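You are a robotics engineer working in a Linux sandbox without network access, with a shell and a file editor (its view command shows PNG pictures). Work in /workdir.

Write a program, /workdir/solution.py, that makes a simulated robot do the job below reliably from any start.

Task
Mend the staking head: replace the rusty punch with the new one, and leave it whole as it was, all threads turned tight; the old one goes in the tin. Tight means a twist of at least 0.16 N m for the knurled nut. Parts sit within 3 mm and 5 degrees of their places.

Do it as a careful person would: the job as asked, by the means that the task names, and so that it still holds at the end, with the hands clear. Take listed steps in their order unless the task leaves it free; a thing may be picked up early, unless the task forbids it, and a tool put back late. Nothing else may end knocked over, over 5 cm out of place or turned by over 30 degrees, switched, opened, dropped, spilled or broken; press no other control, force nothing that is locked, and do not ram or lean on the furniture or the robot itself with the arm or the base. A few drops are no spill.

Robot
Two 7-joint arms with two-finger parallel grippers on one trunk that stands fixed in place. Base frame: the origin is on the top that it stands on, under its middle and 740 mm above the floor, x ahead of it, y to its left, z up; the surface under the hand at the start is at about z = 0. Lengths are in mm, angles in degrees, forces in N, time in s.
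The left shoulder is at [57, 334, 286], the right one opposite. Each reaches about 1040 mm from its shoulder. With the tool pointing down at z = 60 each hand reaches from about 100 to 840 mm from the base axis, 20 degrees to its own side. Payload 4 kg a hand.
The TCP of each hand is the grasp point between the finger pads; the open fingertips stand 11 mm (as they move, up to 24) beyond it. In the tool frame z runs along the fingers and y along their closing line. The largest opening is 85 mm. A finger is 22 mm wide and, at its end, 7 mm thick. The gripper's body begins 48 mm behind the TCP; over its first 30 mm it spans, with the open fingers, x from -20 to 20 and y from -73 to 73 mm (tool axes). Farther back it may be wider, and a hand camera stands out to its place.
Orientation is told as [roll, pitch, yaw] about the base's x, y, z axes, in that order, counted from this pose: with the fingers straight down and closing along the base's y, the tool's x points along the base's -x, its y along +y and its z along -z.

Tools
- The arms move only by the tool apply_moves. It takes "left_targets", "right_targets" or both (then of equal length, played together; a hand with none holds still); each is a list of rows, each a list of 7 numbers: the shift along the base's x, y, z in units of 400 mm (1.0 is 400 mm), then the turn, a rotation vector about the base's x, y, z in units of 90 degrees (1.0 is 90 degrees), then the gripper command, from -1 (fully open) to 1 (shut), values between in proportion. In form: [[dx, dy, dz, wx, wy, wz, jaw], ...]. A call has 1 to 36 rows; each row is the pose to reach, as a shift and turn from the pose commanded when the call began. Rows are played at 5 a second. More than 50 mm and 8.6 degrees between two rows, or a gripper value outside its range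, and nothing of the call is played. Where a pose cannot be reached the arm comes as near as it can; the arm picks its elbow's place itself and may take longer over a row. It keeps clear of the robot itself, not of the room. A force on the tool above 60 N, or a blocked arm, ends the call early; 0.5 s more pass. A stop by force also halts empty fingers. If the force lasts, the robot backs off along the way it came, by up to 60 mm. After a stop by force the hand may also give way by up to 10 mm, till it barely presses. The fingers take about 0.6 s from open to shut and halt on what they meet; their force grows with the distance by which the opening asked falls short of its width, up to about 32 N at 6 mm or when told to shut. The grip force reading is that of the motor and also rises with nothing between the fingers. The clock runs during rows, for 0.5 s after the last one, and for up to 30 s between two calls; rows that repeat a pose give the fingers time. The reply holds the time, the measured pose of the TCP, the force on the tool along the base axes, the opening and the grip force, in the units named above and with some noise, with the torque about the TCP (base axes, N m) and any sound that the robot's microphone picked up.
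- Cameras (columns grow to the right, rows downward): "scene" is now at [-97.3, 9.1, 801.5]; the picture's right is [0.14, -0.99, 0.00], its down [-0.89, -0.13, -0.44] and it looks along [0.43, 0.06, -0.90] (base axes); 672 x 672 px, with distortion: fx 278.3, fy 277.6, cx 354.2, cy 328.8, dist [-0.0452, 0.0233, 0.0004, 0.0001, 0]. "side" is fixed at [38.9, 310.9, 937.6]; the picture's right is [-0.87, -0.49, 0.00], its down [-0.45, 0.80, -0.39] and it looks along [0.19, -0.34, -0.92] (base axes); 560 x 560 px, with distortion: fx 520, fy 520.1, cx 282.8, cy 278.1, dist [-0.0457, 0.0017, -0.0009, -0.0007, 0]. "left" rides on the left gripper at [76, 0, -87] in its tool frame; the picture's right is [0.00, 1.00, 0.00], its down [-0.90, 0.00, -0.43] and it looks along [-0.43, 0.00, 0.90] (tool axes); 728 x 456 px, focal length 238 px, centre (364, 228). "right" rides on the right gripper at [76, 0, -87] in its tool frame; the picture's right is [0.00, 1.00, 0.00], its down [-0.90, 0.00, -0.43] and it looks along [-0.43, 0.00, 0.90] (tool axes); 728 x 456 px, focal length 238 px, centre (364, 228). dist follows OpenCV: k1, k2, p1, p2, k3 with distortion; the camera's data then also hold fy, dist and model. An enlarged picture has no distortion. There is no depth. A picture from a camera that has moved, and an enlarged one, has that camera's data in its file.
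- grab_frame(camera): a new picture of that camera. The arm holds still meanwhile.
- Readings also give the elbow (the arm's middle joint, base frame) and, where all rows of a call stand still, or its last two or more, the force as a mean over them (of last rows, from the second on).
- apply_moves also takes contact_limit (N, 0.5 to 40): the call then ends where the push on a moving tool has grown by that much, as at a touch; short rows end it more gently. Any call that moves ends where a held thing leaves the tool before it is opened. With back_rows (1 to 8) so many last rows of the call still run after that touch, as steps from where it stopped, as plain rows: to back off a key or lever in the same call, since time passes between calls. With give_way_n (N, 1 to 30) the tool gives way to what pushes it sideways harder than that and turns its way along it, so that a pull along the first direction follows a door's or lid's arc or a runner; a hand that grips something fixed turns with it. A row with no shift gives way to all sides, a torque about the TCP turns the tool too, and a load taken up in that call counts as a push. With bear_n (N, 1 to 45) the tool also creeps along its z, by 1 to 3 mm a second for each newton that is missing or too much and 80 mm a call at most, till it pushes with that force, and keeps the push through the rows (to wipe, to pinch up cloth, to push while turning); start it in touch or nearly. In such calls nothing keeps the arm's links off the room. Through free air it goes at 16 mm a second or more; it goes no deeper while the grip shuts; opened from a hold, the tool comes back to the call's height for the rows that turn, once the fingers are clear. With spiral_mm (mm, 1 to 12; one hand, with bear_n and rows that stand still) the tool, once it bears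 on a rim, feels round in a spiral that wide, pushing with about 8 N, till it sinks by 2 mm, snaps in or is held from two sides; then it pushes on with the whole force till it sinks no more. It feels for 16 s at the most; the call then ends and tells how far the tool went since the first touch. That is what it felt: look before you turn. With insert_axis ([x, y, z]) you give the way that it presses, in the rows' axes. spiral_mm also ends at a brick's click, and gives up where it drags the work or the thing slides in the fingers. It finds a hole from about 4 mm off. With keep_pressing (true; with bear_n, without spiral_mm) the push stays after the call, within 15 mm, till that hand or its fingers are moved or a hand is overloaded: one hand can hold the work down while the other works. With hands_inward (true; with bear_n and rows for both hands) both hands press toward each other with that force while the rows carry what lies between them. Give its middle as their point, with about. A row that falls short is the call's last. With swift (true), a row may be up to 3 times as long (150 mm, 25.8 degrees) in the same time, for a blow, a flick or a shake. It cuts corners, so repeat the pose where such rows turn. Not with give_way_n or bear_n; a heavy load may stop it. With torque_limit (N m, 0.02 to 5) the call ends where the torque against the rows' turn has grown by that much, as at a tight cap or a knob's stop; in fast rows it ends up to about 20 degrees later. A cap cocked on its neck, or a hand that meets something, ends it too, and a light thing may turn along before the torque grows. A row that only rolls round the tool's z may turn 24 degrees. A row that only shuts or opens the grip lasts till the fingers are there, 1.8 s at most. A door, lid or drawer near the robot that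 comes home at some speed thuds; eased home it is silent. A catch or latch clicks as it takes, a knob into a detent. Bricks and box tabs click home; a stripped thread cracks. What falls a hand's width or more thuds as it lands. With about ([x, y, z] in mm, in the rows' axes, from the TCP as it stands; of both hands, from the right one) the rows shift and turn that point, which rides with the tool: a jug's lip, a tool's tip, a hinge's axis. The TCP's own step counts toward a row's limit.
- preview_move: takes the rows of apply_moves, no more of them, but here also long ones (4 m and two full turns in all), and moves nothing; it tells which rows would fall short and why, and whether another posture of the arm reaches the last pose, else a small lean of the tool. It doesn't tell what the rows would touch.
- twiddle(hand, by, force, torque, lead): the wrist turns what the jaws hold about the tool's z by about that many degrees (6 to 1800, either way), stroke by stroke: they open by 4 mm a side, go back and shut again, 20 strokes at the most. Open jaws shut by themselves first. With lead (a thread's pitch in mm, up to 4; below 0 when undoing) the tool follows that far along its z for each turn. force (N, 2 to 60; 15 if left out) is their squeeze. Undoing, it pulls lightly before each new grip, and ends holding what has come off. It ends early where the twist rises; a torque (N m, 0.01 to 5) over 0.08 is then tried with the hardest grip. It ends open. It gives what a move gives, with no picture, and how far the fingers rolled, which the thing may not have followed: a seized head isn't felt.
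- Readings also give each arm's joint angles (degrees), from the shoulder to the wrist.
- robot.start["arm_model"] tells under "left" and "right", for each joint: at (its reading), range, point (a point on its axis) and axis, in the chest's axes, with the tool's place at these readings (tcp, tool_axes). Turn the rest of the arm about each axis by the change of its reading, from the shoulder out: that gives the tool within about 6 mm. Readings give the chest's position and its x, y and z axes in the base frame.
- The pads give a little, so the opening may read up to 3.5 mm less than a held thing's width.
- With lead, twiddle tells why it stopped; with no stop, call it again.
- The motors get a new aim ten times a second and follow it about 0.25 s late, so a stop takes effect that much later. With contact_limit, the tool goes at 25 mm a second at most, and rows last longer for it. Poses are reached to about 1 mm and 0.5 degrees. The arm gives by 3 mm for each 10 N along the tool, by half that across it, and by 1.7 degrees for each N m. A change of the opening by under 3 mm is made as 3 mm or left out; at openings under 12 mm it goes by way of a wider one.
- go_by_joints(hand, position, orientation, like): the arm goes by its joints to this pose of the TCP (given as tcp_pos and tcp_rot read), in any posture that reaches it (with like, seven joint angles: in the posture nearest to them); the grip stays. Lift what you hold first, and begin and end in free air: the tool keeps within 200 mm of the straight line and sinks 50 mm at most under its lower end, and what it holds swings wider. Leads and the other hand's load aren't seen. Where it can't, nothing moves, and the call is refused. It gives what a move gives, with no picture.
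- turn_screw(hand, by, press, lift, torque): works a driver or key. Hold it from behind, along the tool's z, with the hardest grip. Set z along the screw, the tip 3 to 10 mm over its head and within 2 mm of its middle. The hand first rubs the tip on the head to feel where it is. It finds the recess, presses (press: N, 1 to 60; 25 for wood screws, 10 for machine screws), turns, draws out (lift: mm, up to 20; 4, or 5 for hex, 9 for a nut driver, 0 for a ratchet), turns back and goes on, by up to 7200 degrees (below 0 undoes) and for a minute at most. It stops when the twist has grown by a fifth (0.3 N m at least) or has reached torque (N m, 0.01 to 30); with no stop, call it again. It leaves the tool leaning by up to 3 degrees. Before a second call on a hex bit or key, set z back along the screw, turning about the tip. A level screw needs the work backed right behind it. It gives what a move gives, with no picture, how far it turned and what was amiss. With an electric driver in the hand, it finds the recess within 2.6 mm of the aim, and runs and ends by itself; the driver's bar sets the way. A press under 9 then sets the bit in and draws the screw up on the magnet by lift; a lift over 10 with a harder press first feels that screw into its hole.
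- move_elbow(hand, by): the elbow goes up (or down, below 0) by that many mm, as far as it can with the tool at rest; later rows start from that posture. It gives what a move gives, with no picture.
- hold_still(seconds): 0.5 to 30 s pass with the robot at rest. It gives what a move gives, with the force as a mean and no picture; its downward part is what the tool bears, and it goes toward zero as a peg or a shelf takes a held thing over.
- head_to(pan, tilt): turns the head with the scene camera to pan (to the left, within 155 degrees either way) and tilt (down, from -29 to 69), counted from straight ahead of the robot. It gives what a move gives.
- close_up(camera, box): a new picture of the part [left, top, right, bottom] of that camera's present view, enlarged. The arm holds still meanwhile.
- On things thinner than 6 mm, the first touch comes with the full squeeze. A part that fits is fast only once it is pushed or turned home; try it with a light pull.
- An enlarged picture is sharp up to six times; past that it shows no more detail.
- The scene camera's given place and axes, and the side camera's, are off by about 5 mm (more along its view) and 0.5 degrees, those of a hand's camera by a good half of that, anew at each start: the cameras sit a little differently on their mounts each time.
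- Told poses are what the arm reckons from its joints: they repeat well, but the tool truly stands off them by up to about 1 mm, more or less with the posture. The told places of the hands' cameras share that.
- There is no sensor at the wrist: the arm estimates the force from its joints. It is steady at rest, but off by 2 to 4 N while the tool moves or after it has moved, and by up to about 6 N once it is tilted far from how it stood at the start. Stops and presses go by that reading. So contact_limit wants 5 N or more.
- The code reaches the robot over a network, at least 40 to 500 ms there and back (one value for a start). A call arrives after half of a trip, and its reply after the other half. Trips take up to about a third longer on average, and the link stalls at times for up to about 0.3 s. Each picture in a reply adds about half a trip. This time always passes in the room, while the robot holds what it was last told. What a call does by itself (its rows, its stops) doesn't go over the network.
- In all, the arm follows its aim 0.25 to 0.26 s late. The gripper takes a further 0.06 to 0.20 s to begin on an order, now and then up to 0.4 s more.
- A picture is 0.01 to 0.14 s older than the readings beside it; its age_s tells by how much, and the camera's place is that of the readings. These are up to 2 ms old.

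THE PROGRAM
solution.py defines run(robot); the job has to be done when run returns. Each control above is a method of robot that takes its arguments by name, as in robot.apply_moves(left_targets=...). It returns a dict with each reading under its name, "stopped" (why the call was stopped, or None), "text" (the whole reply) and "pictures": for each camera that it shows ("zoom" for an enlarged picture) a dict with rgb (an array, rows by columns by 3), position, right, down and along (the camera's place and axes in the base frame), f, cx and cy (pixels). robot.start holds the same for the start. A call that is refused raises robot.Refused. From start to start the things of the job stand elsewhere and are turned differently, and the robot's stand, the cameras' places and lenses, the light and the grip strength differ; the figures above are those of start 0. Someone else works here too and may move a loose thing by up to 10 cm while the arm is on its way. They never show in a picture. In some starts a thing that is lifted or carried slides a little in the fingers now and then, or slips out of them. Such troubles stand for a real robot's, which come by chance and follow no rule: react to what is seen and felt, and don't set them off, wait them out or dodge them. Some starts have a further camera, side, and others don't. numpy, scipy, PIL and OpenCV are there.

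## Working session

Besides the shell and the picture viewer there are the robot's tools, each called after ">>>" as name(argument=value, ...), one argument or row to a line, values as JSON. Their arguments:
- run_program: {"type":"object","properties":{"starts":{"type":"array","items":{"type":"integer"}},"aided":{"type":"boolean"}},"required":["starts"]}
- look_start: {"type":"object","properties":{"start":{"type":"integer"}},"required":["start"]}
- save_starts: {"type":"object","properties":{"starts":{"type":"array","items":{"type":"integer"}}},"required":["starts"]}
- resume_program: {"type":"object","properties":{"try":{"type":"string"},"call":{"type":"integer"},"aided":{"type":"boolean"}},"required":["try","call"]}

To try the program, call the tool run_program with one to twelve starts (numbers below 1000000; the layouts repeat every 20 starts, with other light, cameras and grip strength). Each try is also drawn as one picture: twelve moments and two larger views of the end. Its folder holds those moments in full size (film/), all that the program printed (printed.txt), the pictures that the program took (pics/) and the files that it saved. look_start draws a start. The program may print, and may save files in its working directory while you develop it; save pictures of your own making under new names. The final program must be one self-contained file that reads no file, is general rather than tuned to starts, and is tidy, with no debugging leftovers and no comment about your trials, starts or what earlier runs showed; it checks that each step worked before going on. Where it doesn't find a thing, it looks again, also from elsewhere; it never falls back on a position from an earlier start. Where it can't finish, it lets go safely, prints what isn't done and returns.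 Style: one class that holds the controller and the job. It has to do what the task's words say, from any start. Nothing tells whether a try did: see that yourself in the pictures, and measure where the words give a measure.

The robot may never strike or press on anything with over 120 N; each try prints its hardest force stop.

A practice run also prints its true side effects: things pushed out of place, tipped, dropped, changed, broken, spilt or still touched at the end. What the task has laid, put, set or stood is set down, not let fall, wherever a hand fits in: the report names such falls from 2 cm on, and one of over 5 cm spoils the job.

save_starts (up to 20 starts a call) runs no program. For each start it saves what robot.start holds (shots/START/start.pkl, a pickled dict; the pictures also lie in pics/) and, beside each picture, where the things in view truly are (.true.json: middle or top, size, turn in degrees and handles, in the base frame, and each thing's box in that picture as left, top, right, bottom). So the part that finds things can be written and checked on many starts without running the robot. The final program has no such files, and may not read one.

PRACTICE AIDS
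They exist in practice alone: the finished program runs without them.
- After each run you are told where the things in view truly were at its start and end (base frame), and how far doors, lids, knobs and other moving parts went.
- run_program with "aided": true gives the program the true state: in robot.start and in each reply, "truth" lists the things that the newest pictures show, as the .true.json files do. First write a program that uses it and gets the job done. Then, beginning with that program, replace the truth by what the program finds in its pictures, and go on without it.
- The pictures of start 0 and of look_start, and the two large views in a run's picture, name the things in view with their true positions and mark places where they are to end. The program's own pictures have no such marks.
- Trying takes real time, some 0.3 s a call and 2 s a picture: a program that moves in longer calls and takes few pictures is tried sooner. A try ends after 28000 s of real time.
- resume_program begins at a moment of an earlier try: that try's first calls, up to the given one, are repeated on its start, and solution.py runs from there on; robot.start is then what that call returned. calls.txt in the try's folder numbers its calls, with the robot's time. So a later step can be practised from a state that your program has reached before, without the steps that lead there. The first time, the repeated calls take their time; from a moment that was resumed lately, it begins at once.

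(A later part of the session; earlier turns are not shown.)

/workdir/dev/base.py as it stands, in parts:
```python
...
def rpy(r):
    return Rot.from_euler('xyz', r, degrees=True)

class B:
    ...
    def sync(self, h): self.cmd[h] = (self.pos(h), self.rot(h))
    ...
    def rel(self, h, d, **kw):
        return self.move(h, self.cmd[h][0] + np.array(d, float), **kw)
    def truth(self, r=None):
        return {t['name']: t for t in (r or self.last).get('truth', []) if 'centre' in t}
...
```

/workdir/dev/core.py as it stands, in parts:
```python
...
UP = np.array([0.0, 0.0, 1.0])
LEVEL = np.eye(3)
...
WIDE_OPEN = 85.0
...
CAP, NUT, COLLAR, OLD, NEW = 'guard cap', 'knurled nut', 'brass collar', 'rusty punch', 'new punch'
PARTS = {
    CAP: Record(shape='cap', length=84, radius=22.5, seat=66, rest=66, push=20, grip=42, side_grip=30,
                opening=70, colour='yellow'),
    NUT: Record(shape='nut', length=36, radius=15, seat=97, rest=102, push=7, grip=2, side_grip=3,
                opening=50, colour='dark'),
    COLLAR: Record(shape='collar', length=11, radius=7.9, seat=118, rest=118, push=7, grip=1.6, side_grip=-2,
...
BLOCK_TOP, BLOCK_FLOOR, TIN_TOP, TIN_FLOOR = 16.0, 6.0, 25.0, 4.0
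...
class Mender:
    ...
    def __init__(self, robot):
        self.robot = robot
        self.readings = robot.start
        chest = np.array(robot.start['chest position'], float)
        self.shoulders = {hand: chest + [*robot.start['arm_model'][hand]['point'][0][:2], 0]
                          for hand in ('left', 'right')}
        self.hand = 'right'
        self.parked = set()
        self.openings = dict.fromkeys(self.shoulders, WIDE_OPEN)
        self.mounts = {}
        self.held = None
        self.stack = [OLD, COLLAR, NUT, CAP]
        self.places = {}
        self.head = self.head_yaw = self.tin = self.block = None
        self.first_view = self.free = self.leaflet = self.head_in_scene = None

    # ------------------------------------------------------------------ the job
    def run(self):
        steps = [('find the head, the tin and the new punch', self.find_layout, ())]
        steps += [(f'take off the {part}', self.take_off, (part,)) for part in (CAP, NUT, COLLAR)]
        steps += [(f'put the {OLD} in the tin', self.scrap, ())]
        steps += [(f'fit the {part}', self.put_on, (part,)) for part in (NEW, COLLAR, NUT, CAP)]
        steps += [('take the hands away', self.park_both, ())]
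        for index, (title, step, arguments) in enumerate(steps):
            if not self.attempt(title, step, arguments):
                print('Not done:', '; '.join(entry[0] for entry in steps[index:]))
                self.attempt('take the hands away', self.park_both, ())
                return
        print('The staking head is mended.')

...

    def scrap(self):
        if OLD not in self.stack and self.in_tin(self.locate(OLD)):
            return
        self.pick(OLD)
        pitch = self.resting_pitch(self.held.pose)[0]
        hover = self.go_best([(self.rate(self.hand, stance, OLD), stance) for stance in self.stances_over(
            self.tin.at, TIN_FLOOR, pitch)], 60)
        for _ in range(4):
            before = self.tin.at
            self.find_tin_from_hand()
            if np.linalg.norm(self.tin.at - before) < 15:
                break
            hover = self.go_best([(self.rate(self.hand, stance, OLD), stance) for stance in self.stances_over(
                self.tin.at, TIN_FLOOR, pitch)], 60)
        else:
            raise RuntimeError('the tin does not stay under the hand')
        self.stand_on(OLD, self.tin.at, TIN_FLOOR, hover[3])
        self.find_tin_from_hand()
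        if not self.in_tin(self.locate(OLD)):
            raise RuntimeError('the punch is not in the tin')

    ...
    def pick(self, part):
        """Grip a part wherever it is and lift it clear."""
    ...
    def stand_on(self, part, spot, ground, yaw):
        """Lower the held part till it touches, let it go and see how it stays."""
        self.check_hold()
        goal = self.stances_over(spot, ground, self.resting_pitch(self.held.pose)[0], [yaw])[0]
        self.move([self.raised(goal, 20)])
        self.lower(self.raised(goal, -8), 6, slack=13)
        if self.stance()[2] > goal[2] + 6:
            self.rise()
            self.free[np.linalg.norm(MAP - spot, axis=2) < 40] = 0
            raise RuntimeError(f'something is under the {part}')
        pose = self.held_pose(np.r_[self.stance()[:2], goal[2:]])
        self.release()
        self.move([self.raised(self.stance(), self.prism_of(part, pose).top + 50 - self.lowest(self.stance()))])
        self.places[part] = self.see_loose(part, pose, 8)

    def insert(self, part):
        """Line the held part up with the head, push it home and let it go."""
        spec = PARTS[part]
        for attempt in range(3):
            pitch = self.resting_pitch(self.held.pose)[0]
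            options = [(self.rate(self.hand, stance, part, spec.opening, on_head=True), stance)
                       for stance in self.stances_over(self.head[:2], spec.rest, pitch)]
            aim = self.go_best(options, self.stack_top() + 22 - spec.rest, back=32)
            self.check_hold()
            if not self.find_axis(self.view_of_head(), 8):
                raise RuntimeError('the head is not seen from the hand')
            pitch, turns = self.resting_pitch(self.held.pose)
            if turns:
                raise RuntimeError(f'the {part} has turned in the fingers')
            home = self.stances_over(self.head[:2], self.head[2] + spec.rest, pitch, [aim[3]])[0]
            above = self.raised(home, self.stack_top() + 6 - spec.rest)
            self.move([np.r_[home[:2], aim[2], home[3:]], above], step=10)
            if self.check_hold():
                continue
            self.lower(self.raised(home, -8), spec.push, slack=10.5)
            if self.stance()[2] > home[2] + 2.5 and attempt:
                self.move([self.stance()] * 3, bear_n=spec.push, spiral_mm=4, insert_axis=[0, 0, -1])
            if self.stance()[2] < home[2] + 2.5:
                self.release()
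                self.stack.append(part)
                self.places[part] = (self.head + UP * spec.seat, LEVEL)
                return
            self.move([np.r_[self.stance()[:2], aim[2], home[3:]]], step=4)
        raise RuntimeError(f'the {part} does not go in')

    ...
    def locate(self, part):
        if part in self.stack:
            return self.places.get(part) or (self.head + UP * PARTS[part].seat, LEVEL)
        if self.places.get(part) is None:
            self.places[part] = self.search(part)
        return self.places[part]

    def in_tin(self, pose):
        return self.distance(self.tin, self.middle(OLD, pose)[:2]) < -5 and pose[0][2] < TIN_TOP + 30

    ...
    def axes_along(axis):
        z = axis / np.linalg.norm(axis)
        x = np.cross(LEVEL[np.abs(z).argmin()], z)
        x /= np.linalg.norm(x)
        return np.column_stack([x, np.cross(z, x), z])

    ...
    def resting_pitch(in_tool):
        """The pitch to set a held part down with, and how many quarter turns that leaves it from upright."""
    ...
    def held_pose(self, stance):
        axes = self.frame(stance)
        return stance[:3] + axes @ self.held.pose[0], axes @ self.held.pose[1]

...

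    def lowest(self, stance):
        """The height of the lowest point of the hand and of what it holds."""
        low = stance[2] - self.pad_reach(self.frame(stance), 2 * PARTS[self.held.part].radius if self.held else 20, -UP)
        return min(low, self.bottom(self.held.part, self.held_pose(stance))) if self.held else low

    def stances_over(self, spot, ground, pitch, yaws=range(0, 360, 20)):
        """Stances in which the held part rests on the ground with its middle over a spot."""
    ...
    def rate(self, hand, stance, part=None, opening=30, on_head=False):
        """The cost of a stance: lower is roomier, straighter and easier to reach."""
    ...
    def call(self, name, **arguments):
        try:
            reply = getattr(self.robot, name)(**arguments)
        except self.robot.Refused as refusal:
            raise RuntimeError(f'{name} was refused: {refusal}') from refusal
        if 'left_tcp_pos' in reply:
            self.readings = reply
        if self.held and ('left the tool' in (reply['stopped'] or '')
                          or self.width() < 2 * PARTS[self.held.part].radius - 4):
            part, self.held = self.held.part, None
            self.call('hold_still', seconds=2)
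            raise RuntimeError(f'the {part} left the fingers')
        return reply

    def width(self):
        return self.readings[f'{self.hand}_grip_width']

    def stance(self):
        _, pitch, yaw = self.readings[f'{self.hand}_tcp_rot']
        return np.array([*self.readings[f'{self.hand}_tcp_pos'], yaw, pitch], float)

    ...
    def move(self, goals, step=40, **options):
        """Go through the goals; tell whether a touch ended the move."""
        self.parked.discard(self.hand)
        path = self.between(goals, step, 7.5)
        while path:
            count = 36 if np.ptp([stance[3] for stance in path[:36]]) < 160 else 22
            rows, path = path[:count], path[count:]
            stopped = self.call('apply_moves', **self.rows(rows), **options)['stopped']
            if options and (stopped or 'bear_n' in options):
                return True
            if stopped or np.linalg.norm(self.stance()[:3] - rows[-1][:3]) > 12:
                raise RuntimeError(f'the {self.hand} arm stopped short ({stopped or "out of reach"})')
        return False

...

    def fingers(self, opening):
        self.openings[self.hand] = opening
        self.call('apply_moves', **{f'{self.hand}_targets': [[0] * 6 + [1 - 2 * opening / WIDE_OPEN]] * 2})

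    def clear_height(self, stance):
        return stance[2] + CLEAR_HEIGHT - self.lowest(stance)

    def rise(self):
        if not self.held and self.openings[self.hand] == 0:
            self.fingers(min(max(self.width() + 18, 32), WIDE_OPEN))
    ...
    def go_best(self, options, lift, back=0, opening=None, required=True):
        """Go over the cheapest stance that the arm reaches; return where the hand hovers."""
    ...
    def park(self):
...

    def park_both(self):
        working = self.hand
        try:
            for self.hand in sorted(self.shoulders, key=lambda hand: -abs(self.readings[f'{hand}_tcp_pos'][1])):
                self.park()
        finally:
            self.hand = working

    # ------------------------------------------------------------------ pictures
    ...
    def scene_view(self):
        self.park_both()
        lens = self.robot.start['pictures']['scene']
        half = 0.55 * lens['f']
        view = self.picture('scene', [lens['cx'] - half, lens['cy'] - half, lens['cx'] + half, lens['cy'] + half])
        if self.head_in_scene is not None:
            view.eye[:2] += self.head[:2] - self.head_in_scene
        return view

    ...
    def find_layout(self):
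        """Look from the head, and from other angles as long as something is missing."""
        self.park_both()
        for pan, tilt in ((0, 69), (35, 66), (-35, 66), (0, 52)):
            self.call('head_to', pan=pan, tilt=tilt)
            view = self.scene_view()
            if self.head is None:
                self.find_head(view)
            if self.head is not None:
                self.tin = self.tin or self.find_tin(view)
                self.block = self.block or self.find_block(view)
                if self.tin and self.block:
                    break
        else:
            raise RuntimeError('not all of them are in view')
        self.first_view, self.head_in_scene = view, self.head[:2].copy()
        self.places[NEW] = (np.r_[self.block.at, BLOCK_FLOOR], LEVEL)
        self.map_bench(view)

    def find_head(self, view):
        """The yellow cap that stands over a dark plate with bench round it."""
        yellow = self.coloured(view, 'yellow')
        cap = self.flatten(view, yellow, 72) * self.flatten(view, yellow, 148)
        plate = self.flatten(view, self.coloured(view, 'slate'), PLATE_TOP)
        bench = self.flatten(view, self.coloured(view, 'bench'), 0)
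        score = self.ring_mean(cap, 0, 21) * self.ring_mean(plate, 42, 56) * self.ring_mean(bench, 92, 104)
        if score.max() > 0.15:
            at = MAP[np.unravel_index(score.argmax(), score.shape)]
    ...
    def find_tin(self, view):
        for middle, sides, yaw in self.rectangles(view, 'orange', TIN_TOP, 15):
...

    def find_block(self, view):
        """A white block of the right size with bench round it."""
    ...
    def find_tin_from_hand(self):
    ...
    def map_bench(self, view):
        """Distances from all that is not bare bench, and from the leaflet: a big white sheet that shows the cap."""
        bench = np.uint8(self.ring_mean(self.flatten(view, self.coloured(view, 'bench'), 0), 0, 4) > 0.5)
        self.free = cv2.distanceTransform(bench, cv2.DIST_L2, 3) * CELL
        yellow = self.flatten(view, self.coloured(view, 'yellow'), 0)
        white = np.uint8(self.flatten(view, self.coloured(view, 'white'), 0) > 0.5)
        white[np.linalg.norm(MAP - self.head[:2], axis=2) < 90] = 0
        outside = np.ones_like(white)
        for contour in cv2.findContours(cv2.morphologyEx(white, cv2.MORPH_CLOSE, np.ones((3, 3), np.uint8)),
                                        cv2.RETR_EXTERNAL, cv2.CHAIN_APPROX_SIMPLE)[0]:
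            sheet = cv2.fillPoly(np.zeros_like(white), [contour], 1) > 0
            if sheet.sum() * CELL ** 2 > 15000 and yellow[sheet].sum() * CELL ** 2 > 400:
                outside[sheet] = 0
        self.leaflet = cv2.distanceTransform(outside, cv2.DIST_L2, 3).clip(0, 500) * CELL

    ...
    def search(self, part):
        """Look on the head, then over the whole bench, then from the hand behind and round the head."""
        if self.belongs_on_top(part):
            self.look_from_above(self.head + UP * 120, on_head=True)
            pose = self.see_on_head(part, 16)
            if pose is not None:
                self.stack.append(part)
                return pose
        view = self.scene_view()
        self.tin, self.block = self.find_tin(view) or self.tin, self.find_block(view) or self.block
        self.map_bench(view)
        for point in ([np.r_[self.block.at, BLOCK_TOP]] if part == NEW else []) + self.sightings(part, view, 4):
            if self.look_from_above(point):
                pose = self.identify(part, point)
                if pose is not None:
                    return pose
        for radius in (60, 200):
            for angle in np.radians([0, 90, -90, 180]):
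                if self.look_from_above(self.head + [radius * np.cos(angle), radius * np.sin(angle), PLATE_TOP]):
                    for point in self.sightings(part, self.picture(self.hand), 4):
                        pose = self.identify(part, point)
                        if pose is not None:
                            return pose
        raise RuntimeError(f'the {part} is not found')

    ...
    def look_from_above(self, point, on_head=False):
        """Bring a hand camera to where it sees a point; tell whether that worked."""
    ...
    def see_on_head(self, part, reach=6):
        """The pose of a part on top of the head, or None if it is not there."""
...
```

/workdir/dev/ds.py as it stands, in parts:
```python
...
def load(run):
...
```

View /tmp/m.png

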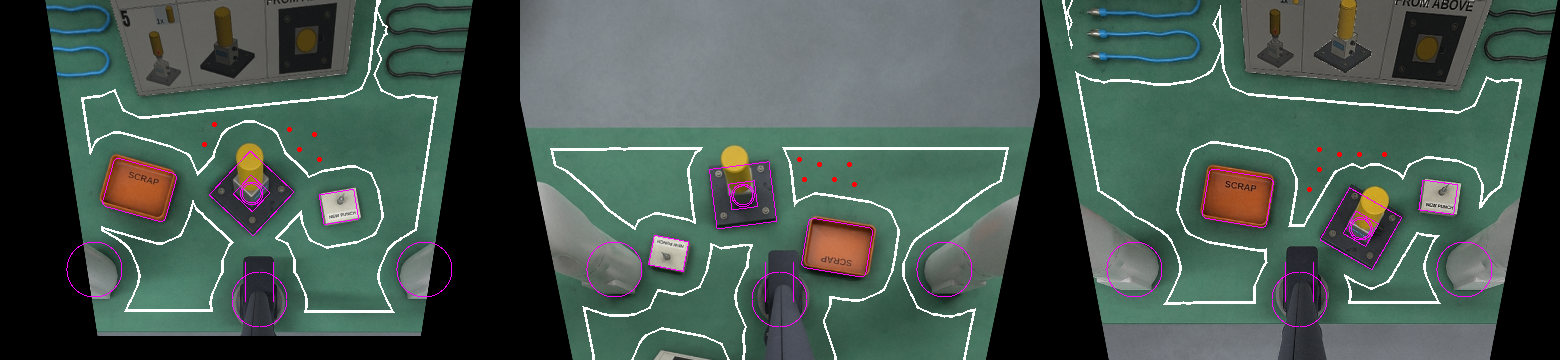

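```bash
cd /workdir/dev; cat > ed.py <<'E'
def rep(pairs, f='/workdir/dev/core.py'):
    s=open(f).read()
    for a,b in pairs:
        assert s.count(a)==1,(s.count(a),a[:80])
        s=s.replace(a,b)
    open(f,'w').write(s)
def method(name, new, f='/workdir/dev/core.py'):
    import re
    s=open(f).read()
    m=re.search(r'(    @staticmethod\n)?    def '+name+r'\(.*?\n(?=\n    (def |@static|# ---)|\n\ndef run)',s,re.S)
    assert m,name
    s=s[:m.start()]+(new.strip('\n')+'\n' if new.strip() else '')+s[m.end()+(0 if new.strip() else 1):]
    open(f,'w').write(s)
E
python3 - <<'E'
from ed import *
method('scrap','''
    def scrap(self):
        if self.in_tin(self.locate(OLD)):
            return
        self.pick(OLD)
        for _ in range(4):
            aim = self.tin.at
            stances = self.stances_over(aim, TIN_FLOOR, self.resting_pitch(self.held.pose)[0])
            hover = self.go_best([(self.rate(self.hand, stance, OLD), stance) for stance in stances], 60)
            self.find_tin_from_hand()
            if np.linalg.norm(self.tin.at - aim) < 15:
                break
        else:
            raise RuntimeError('the tin does not stay under the hand')
        self.stand_on(OLD, self.tin.at, TIN_FLOOR, hover[3])
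        self.find_tin_from_hand()
        if not self.in_tin(self.locate(OLD)):
            raise RuntimeError('the punch is not in the tin')
''')
method('park_both','''
    def park_both(self):
        working = self.hand
        for hand in sorted(self.shoulders, key=lambda name: -abs(self.readings[f'{name}_tcp_pos'][1])):
            self.hand = hand
            self.park()
        self.hand = working
''')
method('fingers','''
    def fingers(self, opening):
        self.openings[self.hand] = opening
        self.stay()

    def stay(self, **options):
        row = [0] * 6 + [1 - 2 * self.openings[self.hand] / WIDE_OPEN]
        self.call('apply_moves', **{f'{self.hand}_targets': [row] * 2}, **options)
''')
rep([("self.move([self.stance()] * 3, bear_n","self.stay(bear_n"),
("if options and (stopped or 'bear_n' in options):","if stopped and options:"),
("""        if self.held and ('left the tool' in (reply['stopped'] or '')
                          or self.width() < 2 * PARTS[self.held.part].radius - 4):""","""        if self.held and ('left the tool' in (reply['stopped'] or '') or self.width() < 1.5):"""),
("""        pose = self.held_pose(np.r_[self.stance()[:2], goal[2:]])
""","""        pose = self.settled(part, self.held_pose(self.stance()), ground)
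"""),
("""    def lowest(self, stance):""","""    def settled(self, part, pose, ground):
        \"\"\"The pose in which a part comes to rest when it is let go just above the ground.\"\"\"
        spec, axis = PARTS[part], pose[1][:, 2]
        standing = abs(axis[2]) > 0.7
        axes = self.axes_along(axis * ([0, 0, 1] if standing else [1, 1, 0]))
        middle = np.r_[self.middle(part, pose)[:2], ground + (spec.length / 2 if standing else spec.radius)]
        return middle - axes[:, 2] * spec.length / 2, axes

    def lowest(self, stance):"""),
("""        self.first_view, self.head_in_scene = view, self.head[:2].copy()
        self.places[NEW] = (np.r_[self.block.at, BLOCK_FLOOR], LEVEL)
        self.map_bench(view)
""","""        self.map_bench(view)
        seen_at = self.head[:2].copy()
        if not self.look_from_above(self.head + UP * 120, on_head=True) or self.see_on_head(CAP, 28) is None:
            raise RuntimeError('the hand camera does not see the cap')
        self.scene_error += self.head[:2] - seen_at
        view.eye[:2] += self.head[:2] - seen_at
        self.map_bench(view)
        self.first_view = view
        self.places[NEW] = (np.r_[self.block.at, BLOCK_FLOOR], LEVEL)
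"""),
("""        self.park_both()
        for pan, tilt in""","""        self.park_both()
        self.head = self.tin = self.block = None
        for pan, tilt in"""),
("""        if self.head_in_scene is not None:
            view.eye[:2] += self.head[:2] - self.head_in_scene
""","""        view.eye[:2] += self.scene_error
"""),
("        self.first_view = self.free = self.leaflet = self.head_in_scene = None\n","        self.first_view = self.free = self.leaflet = None\n        self.scene_error = np.zeros(2)\n"),
("""        self.tin, self.block = self.find_tin(view) or self.tin, self.find_block(view) or self.block
        self.map_bench(view)
""","""        self.map_bench(view)
"""),
("""        \"\"\"Distances from all that is not bare bench, and from the leaflet: a big white sheet that shows the cap.\"\"\"
""","""        \"\"\"Note the tin, the block, the bare bench and the leaflet: a big white sheet that shows the cap.\"\"\"
        self.tin, self.block = self.find_tin(view) or self.tin, self.find_block(view) or self.block
"""),
])
E
cat > mk.sh <<'E'
cd /workdir/dev; cat core.py harness.py "$@" > ../solution.py; python3 -m pyflakes core.py 2>/dev/null; python3 -c "import ast;ast.parse(open('../solution.py').read())"
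E
sh mk.sh
```

```text
(no output)
```

>>> run_program(
  starts=[4],
  aided=true,
)

```text
start 4: the program ran to its end; ended at 713 s after 96 calls; force stops 0; side effects: none; picture: runs/010_start4/film.png
truly, at the start (base frame, mm): staking head middle [136.0, -117.0, 52.0], turned -121.0 degrees; new punch middle [200.0, -270.0, 30.0], turned -97.0 degrees; guard cap middle [136.0, -117.0, 108.0], turned -121.0 degrees; tin top [192.0, 125.0, 4.0], turned -99.0 degrees; staking head leaflet middle [518.0, -107.0, 133.0], turned -95.0 degrees; black air hose middle [493.0, -445.0, 4.0]; black hose plug middle [471.0, -557.0, 7.0], turned 0.0 degrees; black hose plug middle [515.0, -557.0, 7.0], turned 0.0 degrees; black hose plug middle [557.0, -557.0, 7.0], turned 0.0 degrees; punch block middle [192.0, -269.0, 8.0], turned -97.0 degrees; tin middle [192.0, 125.0, 13.0], turned -99.0 degrees
truly, at the end (base frame, mm): staking head middle [135.0, -116.0, 52.0], turned -105.0 degrees; new punch middle [200.0, -270.0, 30.0], turned -97.0 degrees; brass collar middle [135.0, -115.0, 124.0], turned -105.0 degrees; knurled nut middle [135.0, -116.0, 120.0], turned 62.0 degrees; guard cap middle [220.0, -19.0, 42.0], turned -106.0 degrees; rusty punch middle [135.0, -115.0, 118.0], turned -105.0 degrees; tin top [192.0, 125.0, 4.0], turned -99.0 degrees; blue hose plug middle [471.0, 402.0, 7.0], turned 180.0 degrees; black air hose middle [493.0, -445.0, 4.0]; black hose plug middle [471.0, -557.0, 7.0], turned 0.0 degrees; blue hose plug middle [515.0, 402.0, 7.0], turned -180.0 degrees; black hose plug middle [515.0, -557.0, 7.0], turned 0.0 degrees; blue hose plug middle [557.0, 402.0, 7.0], turned -180.0 degrees; black hose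 plug middle [557.0, -557.0, 7.0], turned 0.0 degrees; blue air hose middle [493.0, 290.0, 4.0]
Trying to take off the knurled nut: the nut does not come off.
Trying to take off the knurled nut: the nut does not come off.
Trying to take off the knurled nut: the nut does not come off.
Trying to take off the knurled nut: the nut does not come off.
Trying to take off the knurled nut: the nut does not come off.
Not done: take off the knurled nut; take off the brass collar; put the rusty punch in the tin; fit the new punch; fit the brass collar; fit the knurled nut; fit the guard cap; take the hands away
```

```bash
cd /workdir/runs/010_start4; cut -c1-250 dev.log | head -70
```

```text
0 t0 r ===== find the head, the tin and the new punch
2 t5 r apply_moves [380.0, -469.8, 379.8, 156.4, 0.1] w 85.1 F [1.3, -0.3, 0.0] J7 3.9   
3 t5 l preview hort: row 7, 8 (row 7: joint 6, 7 at its end (1 is at the shoulder); short by 34.0 mm and 115.0 degrees; another posture of the arm reaches the last pose)
4 t5 l preview hort: row 7, 8 (row 7: joint 6, 7 at its end (1 is at the shoulder); short by 42.0 mm and 117.0 degrees; another posture of the arm reaches the last pose)
5 t7 l apply_moves [452.9, -81.8, 340.6, 0.0, -0.2] w 85.1 F [1.1, 1.3, 0.1] J7 135.3   
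6 t14 l go_by_joints [379.9, 470.0, 380.2, -156.4, -0.3] w 85.1 F [2.2, 0.7, 1.0] J7 2.0 {'position': [380.0, 470.0, 380.0], 'orientation': [0, 0, -156.37719547071384]}  
7 t15 r head_to [380.2, -469.7, 379.7, 156.3, 0.1] w 85.1 F [1.3, -0.4, 0.2] J7 3.8 {'pan': 0, 'tilt': 69}  
10 t21 r apply_moves [219.5, -61.5, 234.8, -59.8, -0.3] w 85.1 F [0.3, -0.2, 1.2] J7 60.5   
11 t22 r apply_moves [220.2, -60.9, 236.0, -60.0, 0.1] w 85.1 F [0.6, -0.1, 0.8] J7 60.3   
12 t23 r apply_moves [220.1, -61.5, 235.2, -60.0, 0.0] w 85.1 F [0.5, 0.0, 0.8] J7 60.3   
14 t25 r apply_moves [220.2, -61.5, 235.2, -60.0, 0.1] w 40.5 F [0.6, 0.0, 0.8] J7 60.3   
16 t26 r apply_moves [220.2, -61.5, 235.2, -60.0, 0.1] w 13.6 F [0.6, -0.1, 0.7] J7 60.3   
17 t26 r mount [ 0.  -2.5  4.5] q 0.92
19 t30 r apply_moves [141.9, -122.6, 204.3, -120.1, 0.3] w 13.6 F [0.7, -1.5, 0.5] J7 -7.5   
20 t32 r apply_moves [141.3, -123.1, 204.4, -120.1, -0.3] w 70.4 F [1.2, -1.4, 0.6] J7 -6.9   
21 t32 r   fit v5 ['cap'] n 4 reach 28 at [136.4, -116.6, 66.7] axis [-0.0, -0.0, 1.0] moved [-5.2, 6.1, 0.7] q 0.87 0.3s
21 t32 r layout [ 136. -117.    0.] 60 [197. 129.] [ 199. -271.]
21 t32 r ===== take off the guard cap
23 t36 r apply_moves [379.6, -470.3, 379.6, 156.4, 0.2] w 70.4 F [0.6, 0.0, 0.0] J7 5.0   
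25 t42 l apply_moves [219.8, -59.1, 235.0, 60.0, 0.4] w 85.1 F [1.1, 0.9, 2.2] J7 37.6   
26 t42 l apply_moves [219.8, -57.3, 234.3, 60.1, 0.1] w 85.1 F [0.0, 1.2, 1.2] J7 37.3   
27 t43 l apply_moves [219.8, -57.4, 234.4, 60.1, 0.1] w 85.1 F [0.1, 1.2, 1.1] J7 37.3   
29 t45 l apply_moves [220.5, -57.3, 234.7, 60.1, -0.2] w 39.6 F [-0.2, 0.3, 0.6] J7 37.2   
31 t47 l apply_moves [220.5, -57.3, 234.6, 60.1, -0.2] w 13.6 F [-0.3, 0.5, 0.9] J7 37.2   
32 t47 l mount [ 0.7  0.4 -0.8] q 0.93
34 t50 l apply_moves [135.7, -116.5, 223.5, 105.1, -0.1] w 13.6 F [0.2, 1.8, 0.4] J7 -17.0   
35 t51 l apply_moves [137.0, -116.3, 223.8, 105.0, 0.2] w 70.8 F [-0.5, 0.8, 1.4] J7 -16.8   
36 t51 l   fit v9 ['cap'] n 4 reach 16 at [136.8, -116.9, 65.9] axis [-0.0, -0.0, 1.0] moved [0.4, -0.3, -0.1] q 0.94 0.3s
37 t53 l apply_moves [136.9, -117.6, 223.4, 105.0, 0.2] w 70.8 F [0.3, 0.7, 0.7] J7 -16.8   
38 t58 l apply_moves [136.9, -116.8, 130.2, 105.0, -0.3] w 70.8 F [1.6, 0.5, 2.4] J7 -20.4 {'contact_limit': 8}  
39 t60 l apply_moves [136.2, -116.9, 130.5, 105.0, -0.3] w 44.9 F [0.9, 1.5, 4.8] J7 -20.3   
40 t65 l apply_moves [137.0, -116.7, 214.4, 105.0, -0.2] w 44.9 F [0.9, 0.2, -1.0] J7 -17.0 {'contact_limit': 25}  ['heard: pop']
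42 t68 l apply_moves [219.6, -19.2, 229.1, 119.9, -0.2] w 44.9 F [1.4, 0.3, -0.5] J7 -12.9   
43 t70 l apply_moves [219.0, -20.3, 89.0, 119.8, -0.1] w 44.9 F [1.1, 0.3, 1.7] J7 -19.9   
44 t70 l   fit v10 ['cap'] n 1 reach 0.3 at [219.8, -20.7, 24.7] axis [-0.0, 0.0, 1.0] moved [0.1, -0.1, 0.2] q 0.83 0.1s
44 t70 l   fit v10 ['cap'] n 13 reach 12 at [219.8, -20.7, 24.6] axis [-0.0, 0.0, 1.0] moved [0.1, -0.1, 0.1] q 0.83 0.3s
44 t70 l hold guard cap [ 0.6 -0.  64.1] pitch -0.3  [219.0, -20.0, 67.0]
45 t71 l apply_moves [220.6, -19.8, 84.4, 120.3, -0.6] w 44.9 F [0.6, -0.3, 1.1] J7 -19.8   
46 t74 l apply_moves [220.0, -19.6, 64.6, 119.6, -0.3] w 44.9 F [1.5, 0.8, 3.1] J7 -21.3 {'contact_limit': 6} stopped in row 14 (left hand): the force on the tool changed by as muc 
47 t76 l apply_moves [220.0, -19.6, 64.5, 119.6, -0.3] w 70.8 F [1.3, 0.6, 3.2] J7 -21.3   
48 t77 l apply_moves [219.5, -20.2, 158.1, 119.6, -0.2] w 70.8 F [0.1, 0.0, 0.5] J7 -15.6   
49 t77 l   fit v11 ['cap'] n 1 reach 8 at [221.2, -19.7, -0.1] axis [-0.0, 0.0, 1.0] moved [1.1, 0.1, -0.1] q 0.86 0.2s
49 t77 l ===== take off the knurled nut
51 t80 l apply_moves [137.0, -116.7, 206.4, 104.9, -0.1] w 70.8 F [1.6, 1.7, 1.2] J7 -17.4   
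52 t81 l apply_moves [137.1, -117.0, 207.2, 105.0, 0.0] w 49.7 F [1.5, 0.2, 1.1] J7 -17.4   
53 t81 l   fit v12 ['holder', 'punch', 'collar'] n 1 reach 8 at [136.8, -117.6, 0.6] axis [0.0, 0.0, 1.0] moved [0.0, -0.7, 0.6] q 0.64 0.2s
53 t81 l   fit v12 ['nut'] n 9 reach 0.5 at [136.8, -117.7, 98.4] axis [-0.0, -0.0, 1.0] moved [-0.0, -0.0, 0.8] q 0.94 0.1s
54 t83 l apply_moves [136.8, -117.7, 208.1, 105.3, 0.1] w 49.7 F [1.4, 1.3, 0.9] J7 -17.4   
55 t88 l apply_moves [136.8, -117.6, 123.0, 105.3, 0.1] w 49.7 F [2.1, 0.4, 0.8] J7 -20.7 {'contact_limit': 8}  
56 t150 l twiddle [136.5, -117.4, 127.1, -75.2, -0.1] w 45.3 F [0.5, 0.0, 1.2] J7 -168.2 {'by': -1800, 'force': 30, 'torque': 0.6, 'lead': -1.5}  ['fingers rolled: -720.0']
57 t222 l twiddle [136.4, -116.0, 129.5, -75.4, 0.2] w 44.9 F [1.6, 0.2, 1.5] J7 -166.3 {'by': -1800, 'force': 30, 'torque': 0.6, 'lead': -1.5}  ['fingers rolled: -720.0']
58 t284 l twiddle [135.7, -116.6, 132.6, -76.1, 0.0] w 44.9 F [1.5, 0.5, 0.6] J7 -166.4 {'by': -1800, 'force': 30, 'torque': 0.6, 'lead': -1.5}  ['fingers rolled: -540.0']
59 t329 l twiddle [135.8, -117.2, 134.4, 116.3, -0.1] w 44.9 F [1.6, 0.8, 0.0] J7 -26.0 {'by': -1800, 'force': 30, 'torque': 0.6, 'lead': -1.5} the twist at the wrist rose to the torque asked for ['fingers rolled: -192.0']
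60 t330 l apply_moves [135.6, -117.1, 188.9, 116.3, -0.1] w 49.9 F [0.3, -0.2, 0.6] J7 -24.6   
62 t332 l apply_moves [137.5, -118.0, 208.7, 104.9, -0.1] w 49.9 F [1.1, 0.2, -0.5] J7 -13.9   
63 t333 l apply_moves [136.1, -117.9, 208.1, 104.9, -0.2] w 49.9 F [1.3, 0.3, 0.3] J7 -14.2   
64 t333 l   fit v13 ['holder', 'punch', 'collar'] n 1 reach 8 at [136.4, -117.3, 1.2] axis [0.0, 0.0, 1.0] moved [-0.5, 0.3, 1.2] q 0.52 0.2s
64 t333 l   fit v13 ['nut'] n 9 reach 0.5 at [136.3, -117.2, 102.8] axis [-0.0, -0.0, 1.0] moved [-0.1, 0.1, 4.6] q 0.93 0.1s
65 t334 l apply_moves [136.1, -116.6, 208.2, 105.0, 0.3] w 49.9 F [1.0, -0.1, 1.7] J7 -14.0   
66 t339 l apply_moves [137.1, -118.2, 128.8, 105.0, -0.2] w 49.9 F [1.9, 1.3, 2.8] J7 -16.5 {'contact_limit': 8}  
67 t377 l twiddle [135.3, -116.5, 129.8, 150.0, -0.6] w 45.3 F [0.8, 0.0, 1.4] J7 -54.1 {'by': -1800, 'force': 30, 'torque': 0.6, 'lead': -1.5} the twist at the wrist rose to the torque asked for ['fingers rolled: -186.0']
68 t378 l apply_moves [134.7, -116.0, 189.9, 150.0, -0.5] w 49.9 F [0.6, 1.0, 0.9] J7 -53.5   
70 t381 l apply_moves [136.0, -118.2, 211.8, 104.9, -0.1] w 49.9 F [0.0, 1.6, 0.9] J7 -13.7   
71 t382 l apply_moves [137.1, -116.7, 212.7, 105.1, -0.2] w 49.9 F [0.9, 2.1, 0.2] J7 -13.7   
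72 t382 l   fit v14 ['holder', 'punch', 'collar'] n 1 reach 8 at [136.1, -117.2, 1.1] axis [0.0, 0.0, 1.0] moved [-0.2, 0.1, 1.1] q 0.57 0.2s
72 t382 l   fit v14 ['nut'] n 9 reach 0.5 at [136.1, -117.4, 103.3] axis [-0.0, -0.0, 1.0] moved [-0.0, -0.1, 5.2] q 0.94 0.1s
73 t383 l apply_moves [136.0, -117.3, 212.7, 105.0, 0.3] w 49.9 F [1.5, 1.8, 0.8] J7 -13.8   
74 t388 l apply_moves [135.8, -117.6, 129.0, 105.0, -0.3] w 49.9 F [1.6, 1.4, 2.4] J7 -15.7 {'contact_limit': 8}  
75 t456 l twiddle [137.2, -121.7, 132.2, -75.6, -0.3] w 45.3 F [1.1, 0.6, 1.3] J7 -166.8 {'by': -1800, 'force': 30, 'torque': 0.6, 'lead': -1.5}  ['fingers rolled: -540.0']
76 t518 l twiddle [137.0, -121.4, 135.5, -76.0, -0.4] w 45.3 F [-0.1, 1.1, 0.5] J7 -166.7 {'by': -1800, 'force': 30, 'torque': 0.6, 'lead': -1.5}  ['fingers rolled: -540.0']
```

```bash
cd /workdir/runs; ls 010_start4 010_start4/film; grep -n twiddle 010_start4/calls.txt | head -5 | cut -c1-300; grep -n " tw " 007_start*/printed.txt 006_start0/printed.txt | cut -c1-420; cd ../dev; python3 - <<'E'
import pickle
V=pickle.load(open('../runs/010_start4/views.pkl','rb'))
for v in V[11:]: print(v['k'],{k:(t['centre'],t['yaw'],t['tilt']) for k,t in v['truth'].items() if k in('knurled nut','staking head')})
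E
```

```text
010_start4:
calls.txt
dev.log
film
film.png
pics
printed.txt
solution.py
views.pkl

010_start4/film:
00_0s.png
01_14s.png
02_32s.png
03_47s.png
04_58s.png
05_71s.png
06_88s.png
07_222s.png
08_329s.png
09_456s.png
10_654s.png
11_713s.png
56:56 149.7 s twiddle
57:57 221.7 s twiddle
58:58 283.7 s twiddle
59:59 329.2 s twiddle
67:67 376.7 s twiddle
007_start1/printed.txt:46:61 tw t 157.8 p [227.5, 15.0, 126.4] r [-0.3, 0.3, 103.4] cmd [227.5  15.  126.4] F [-0.5, 0.3, -1.2] T [-0.08, -0.27, 0.0] w 45.2 g 0.0 J [19.8, 47.1, -72.3, 112.1, 52.2, 62.8, 168.0] stop None ['fingers rolled: -760.0', 'strokes: 5']
007_start1/printed.txt:47:62 tw t 209.2 p [227.5, 14.4, 132.8] r [0.3, 0.2, 103.4] cmd [227.5  14.4 132.8] F [0.5, 1.0, -2.4] T [-0.17, 0.05, -0.24] w 28.9 g 41.0 J [18.6, 48.1, -74.9, 111.4, 52.2, 65.0, 168.0] stop it has come off its thread and is still held ['fingers rolled: -540.0', 'strokes: 4', 'stopped: it has come off its thread and is still held']
007_start1/printed.txt:158:209 tw t 462.4 p [227.1, 14.9, 122.6] r [-0.3, -0.1, 44.4] cmd [227.1  14.9 122.6] F [2.4, 1.6, -0.2] T [-0.2, 0.23, 0.13] w 44.5 g 0.0 J [92.1, 27.9, 38.3, 115.0, -23.7, 45.0, -175.5] stop None ['fingers rolled: 920.0', 'strokes: 6']
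007_start1/printed.txt:160:211 tw t 488.9 p [227.1, 15.2, 122.0] r [0.0, 0.1, 123.6] cmd [227.1  15.2 122. ] F [0.3, 1.4, -2.0] T [-0.2, -0.09, -0.08] w 43.7 g 0.1 J [75.6, 25.0, 15.5, 114.4, -9.6, 41.9, -110.8] stop the twist at the wrist rose to the torque asked for ['fingers rolled: 143.0', 'strokes: 3', 'stopped: the twist at the wrist rose to the torque asked for']
007_start2/printed.txt:45:60 tw t 167.3 p [213.3, 82.3, 126.6] r [0.0, -0.5, 100.1] cmd [213.3  82.3 126.6] F [-0.5, 0.0, -1.0] T [0.07, -0.02, -0.04] w 44.4 g 0.1 J [30.6, 48.4, -65.8, 102.1, 49.6, 63.4, 166.3] stop None ['fingers rolled: -930.0', 'strokes: 6']
007_start2/printed.txt:46:61 tw t 203.5 p [213.8, 80.0, 132.2] r [0.2, -0.5, 100.0] cmd [213.8  80.  132.2] F [0.7, 1.0, -1.9] T [-0.09, 0.02, -0.06] w 28.8 g 43.8 J [29.3, 49.2, -68.5, 101.9, 50.3, 65.4, 165.7] stop it has come off its thread and is still held ['fingers rolled: -360.0', 'strokes: 3', 'stopped: it has come off its thread and is still held']
007_start2/printed.txt:157:208 tw t 432.5 p [212.7, 79.3, 207.1] r [0.2, -0.2, -121.6] cmd [212.7  79.3 207.1] F [-0.1, -0.7, 0.2] T [0.1, -0.04, 0.2] w 0.0 g 33.9 J [62.1, 23.7, -10.4, 96.3, 4.9, 60.6, -15.7] stop the grip shut on nothing ['fingers rolled: 190.0', 'strokes: 2', 'stopped: the grip shut on nothing']
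007_start4/printed.txt:49:64 tw t 167.3 p [136.6, -117.4, 126.7] r [-0.2, 0.5, -80.2] cmd [ 136.6 -117.4  126.7] F [0.9, 1.6, 0.6] T [-0.2, 0.0, 0.03] w 44.9 g 0.0 J [102.5, 34.4, 34.0, 100.7, -23.5, 52.7, -158.3] stop None ['fingers rolled: -900.0', 'strokes: 6']
007_start4/printed.txt:50:65 tw t 203.9 p [136.9, -117.1, 132.6] r [-0.3, 0.1, -70.2] cmd [ 136.9 -117.1  132.6] F [0.9, 2.2, -0.9] T [-0.43, -0.06, -0.07] w 29.7 g 36.4 J [105.7, 34.7, 39.2, 100.9, -26.8, 54.1, -165.1] stop it has come off its thread and is still held ['fingers rolled: -370.0', 'strokes: 3', 'stopped: it has come off its thread and is still held']
007_start4/printed.txt:157:208 tw t 435.1 p [135.7, -118.3, 124.2] r [-0.3, 0.4, -110.6] cmd [ 135.7 -118.3  124.2] F [-0.4, 1.1, 1.5] T [-0.14, -0.28, -0.11] w 44.4 g 0.1 J [42.0, 53.0, -69.3, 98.2, 53.0, 68.9, 164.6] stop None ['fingers rolled: 930.0', 'strokes: 6']
007_start4/printed.txt:159:210 tw t 461.1 p [135.5, -117.3, 123.8] r [0.0, 0.6, -28.9] cmd [ 135.5 -117.3  123.8] F [2.8, 1.3, 2.2] T [-0.36, 0.23, 0.04] w 43.7 g 0.1 J [48.7, 42.8, -50.9, 98.8, 37.9, 57.7, 95.3] stop the twist at the wrist rose to the torque asked for ['fingers rolled: 143.0', 'strokes: 3', 'stopped: the twist at the wrist rose to the torque asked for']
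12 {'staking head': ([136.0, -117.0, 52.0], -121.0, 0), 'knurled nut': ([136.0, -117.0, 115.0], -121.0, 0)}
13 {'staking head': ([136.0, -117.0, 52.0], -116.0, 0), 'knurled nut': ([136.0, -117.0, 120.0], 49.0, 0)}
14 {'staking head': ([136.0, -116.0, 52.0], -115.0, 0), 'knurled nut': ([136.0, -116.0, 120.0], 51.0, 0)}
15 {'staking head': ([136.0, -115.0, 52.0], -109.0, 0), 'knurled nut': ([136.0, -115.0, 120.0], 57.0, 0)}
16 {'staking head': ([135.0, -115.0, 52.0], -107.0, 0), 'knurled nut': ([135.0, -115.0, 120.0], 60.0, 0)}
```

```bash
cd /workdir/dev; cat > e8.py <<'E'
def run(robot):
    b=B(robot); h='left'
    def st(tag):
        r=b.last
        t=b.truth(robot.grab_frame(camera='left'))
        print(tag,'t',r['clock'],r[h+'_tcp_pos'],r[h+'_tcp_rot'][2],'F',r[h+'_contact_force'],'Tz',r[h+'_ft_torque'][2],'w',r[h+'_grip_width'],r['stopped'],r.get('fingers rolled'),r.get('strokes'),{k[:4]:(v['centre'],v['yaw']) for k,v in t.items() if k in('knurled nut','staking head')})
    st('start')
    for k in range(6):
        r=b.call('twiddle',hand=h,by=-360,force=30,torque=0.6,lead=-1.5); st('tw')
        if r['stopped']: break
    print(r['text'][:600])
E
cat base.py e8.py > ../solution.py
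```

```text
(no output)
```

>>> resume_program(
  try="runs/010_start4",
  call=55,
  aided=true,
)

```text
start 4: the program ran to its end; ended at 251 s after 11 calls; force stops 0; side effects: punch nut is still touched; picture: runs/011_start4/film.png
truly, at the start (base frame, mm): staking head middle [136.0, -117.0, 52.0], turned -121.0 degrees; new punch middle [200.0, -270.0, 30.0], turned -97.0 degrees; guard cap middle [136.0, -117.0, 108.0], turned -121.0 degrees; tin top [192.0, 125.0, 4.0], turned -99.0 degrees; staking head leaflet middle [518.0, -107.0, 133.0], turned -95.0 degrees; black air hose middle [493.0, -445.0, 4.0]; black hose plug middle [471.0, -557.0, 7.0], turned 0.0 degrees; black hose plug middle [515.0, -557.0, 7.0], turned 0.0 degrees; black hose plug middle [557.0, -557.0, 7.0], turned 0.0 degrees; punch block middle [192.0, -269.0, 8.0], turned -97.0 degrees; tin middle [192.0, 125.0, 13.0], turned -99.0 degrees
truly, at the end (base frame, mm): staking head middle [136.0, -117.0, 52.0], turned -121.0 degrees; new punch middle [200.0, -270.0, 30.0], turned -97.0 degrees; knurled nut middle [137.0, -117.0, 125.0], turned 45.0 degrees; guard cap middle [220.0, -19.0, 42.0], turned -106.0 degrees; tin top [192.0, 125.0, 4.0], turned -99.0 degrees; punch block middle [192.0, -269.0, 8.0], turned -97.0 degrees; tin middle [192.0, 125.0, 13.0], turned -99.0 degrees; staking head leaflet middle [518.0, -107.0, 133.0], turned -95.0 degrees; black hose plug middle [471.0, -557.0, 7.0], turned 0.0 degrees; black air hose middle [493.0, -445.0, 4.0]; black hose plug middle [515.0, -557.0, 7.0], turned 0.0 degrees; black hose plug middle [557.0, -557.0, 7.0], turned 0.0 degrees
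start t 87.8 [136.7, -117.5, 122.9] 105.3 F [2.1, 0.4, 0.8] Tz -0.02 w 49.7 None None None {'stak': ([136.0, -117.0, 52.0], -121.0), 'knur': ([136.0, -117.0, 115.0], -121.0)}
tw t 117.3 [136.3, -116.3, 124.5] -75.2 F [1.1, -1.2, 1.1] Tz -0.01 w 45.3 None -360.0 3 {'stak': ([136.0, -117.0, 52.0], -121.0), 'knur': ([136.0, -117.0, 117.0], -135.0)}
tw t 155.0 [136.5, -117.4, 126.4] -75.3 F [0.9, 1.1, 0.8] Tz 0.09 w 44.4 None -360.0 3 {'stak': ([136.0, -117.0, 52.0], -121.0), 'knur': ([136.0, -117.0, 118.0], -135.0)}
tw t 192.4 [136.5, -117.4, 128.1] -74.9 F [0.9, 1.1, 0.9] Tz -0.02 w 44.4 None -360.0 3 {'stak': ([136.0, -117.0, 52.0], -121.0), 'knur': ([136.0, -117.0, 120.0], -135.0)}
tw t 231.2 [136.4, -117.4, 129.4] -74.9 F [2.5, 1.2, 1.3] Tz -0.21 w 44.4 None -360.0 3 {'stak': ([136.0, -117.0, 52.0], -121.0), 'knur': ([136.0, -117.0, 120.0], -135.0)}
tw t 250.4 [136.5, -116.8, 134.0] -74.9 F [0.6, -0.3, -1.2] Tz 0.01 w 28.8 it has come off its thread and is still held -180.0 2 {'stak': ([136.0, -117.0, 52.0], -121.0), 'knur': ([137.0, -117.0, 125.0], 45.0)}
clock: 250.4
left_tcp_pos: [136.5, -116.8, 134.0]
left_tcp_rot: [0.0, -0.1, -74.9]
left_contact_force: [0.6, -0.3, -1.2]
left_ft_torque: [0.12, -0.04, 0.01]
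left_grip_width: 28.8
left_grasp_force: 36.5
left_joint angles: [101.6, 32.9, 32.0, 100.9, -21.3, 52.3, -165.5]
left_elbow: [20.1, 102.2, 637.0]
right_tcp_pos: [379.7, -469.8, 379.5]
right_tcp_rot: [0.2, 0.2, 156.5]
right_contact_force: [0.5, -0.1, 0.4]
right_ft_torque: [-0.07, 0.09, -0.09]
right_grip_width: 70.4
right_grasp_force: 0.1
right_joint angles: [18.4, 4.7, 46.8, 89.6, -3.2, 86.9, 4.9]
right_elbow: [99.9, -325.1, 704.9]
chest pos
```

```bash
cd /workdir/dev; cat > e8.py <<'E'
def run(robot):
    b=B(robot); h='left'; b.show=lambda *a:None
    def st(tag):
        r=b.last
        t=b.truth(robot.grab_frame(camera='left'))
        print(tag,r[h+'_tcp_pos'],r[h+'_tcp_rot'][2],'Fz',r[h+'_contact_force'][2],'Tz',r[h+'_ft_torque'][2],'w',r[h+'_grip_width'],(r['stopped'] or '')[-25:],r.get('fingers rolled',''),[(v['centre'][2],v['yaw']) for k,v in t.items() if k in('knurled nut','staking head')])
    def turn(d):
        b.move(h,r=rpy([0,0,d])*b.cmd[h][1],hold=3)
    b.move(h,w=0,hold=3); st('grip')
    for k in range(4):
        b.rel(h,[0,0,1.5],hold=3); st('pull')
    b.rel(h,[0,0,-6],hold=3); st('back')
    for k in range(6):
        turn(0.7 if k<4 else 3); st('undo')
    b.move(h,w=50,hold=1)
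    r=b.call('twiddle',hand=h,by=180,force=20,torque=0.3,lead=1.5); b.sync(h); st('tighten')
    b.move(h,w=0,hold=3); st('grip')
    for k in range(6):
        turn(0.7 if k<4 else 3); st('undo')
    b.move(h,w=50,hold=1)
    for k in range(3):
        r=b.call('twiddle',hand=h,by=-360,force=30,torque=0.4,lead=-1.5); b.sync(h); st('tw')
    for k in range(3):
        b.move(h,w=0,hold=1); z=b.cmd[h][0].copy()
        r=b.rel(h,[0,0,10],step=1,contact_limit=6); st('mypull')
        if not r['stopped']: break
        b.move(h,z); b.move(h,w=45,hold=1)
        r=b.call('twiddle',hand=h,by=-90,force=30,torque=0.4,lead=-1.5); b.sync(h); st('tw')
E
cat base.py e8.py > ../solution.py
```

```text
(no output)
```

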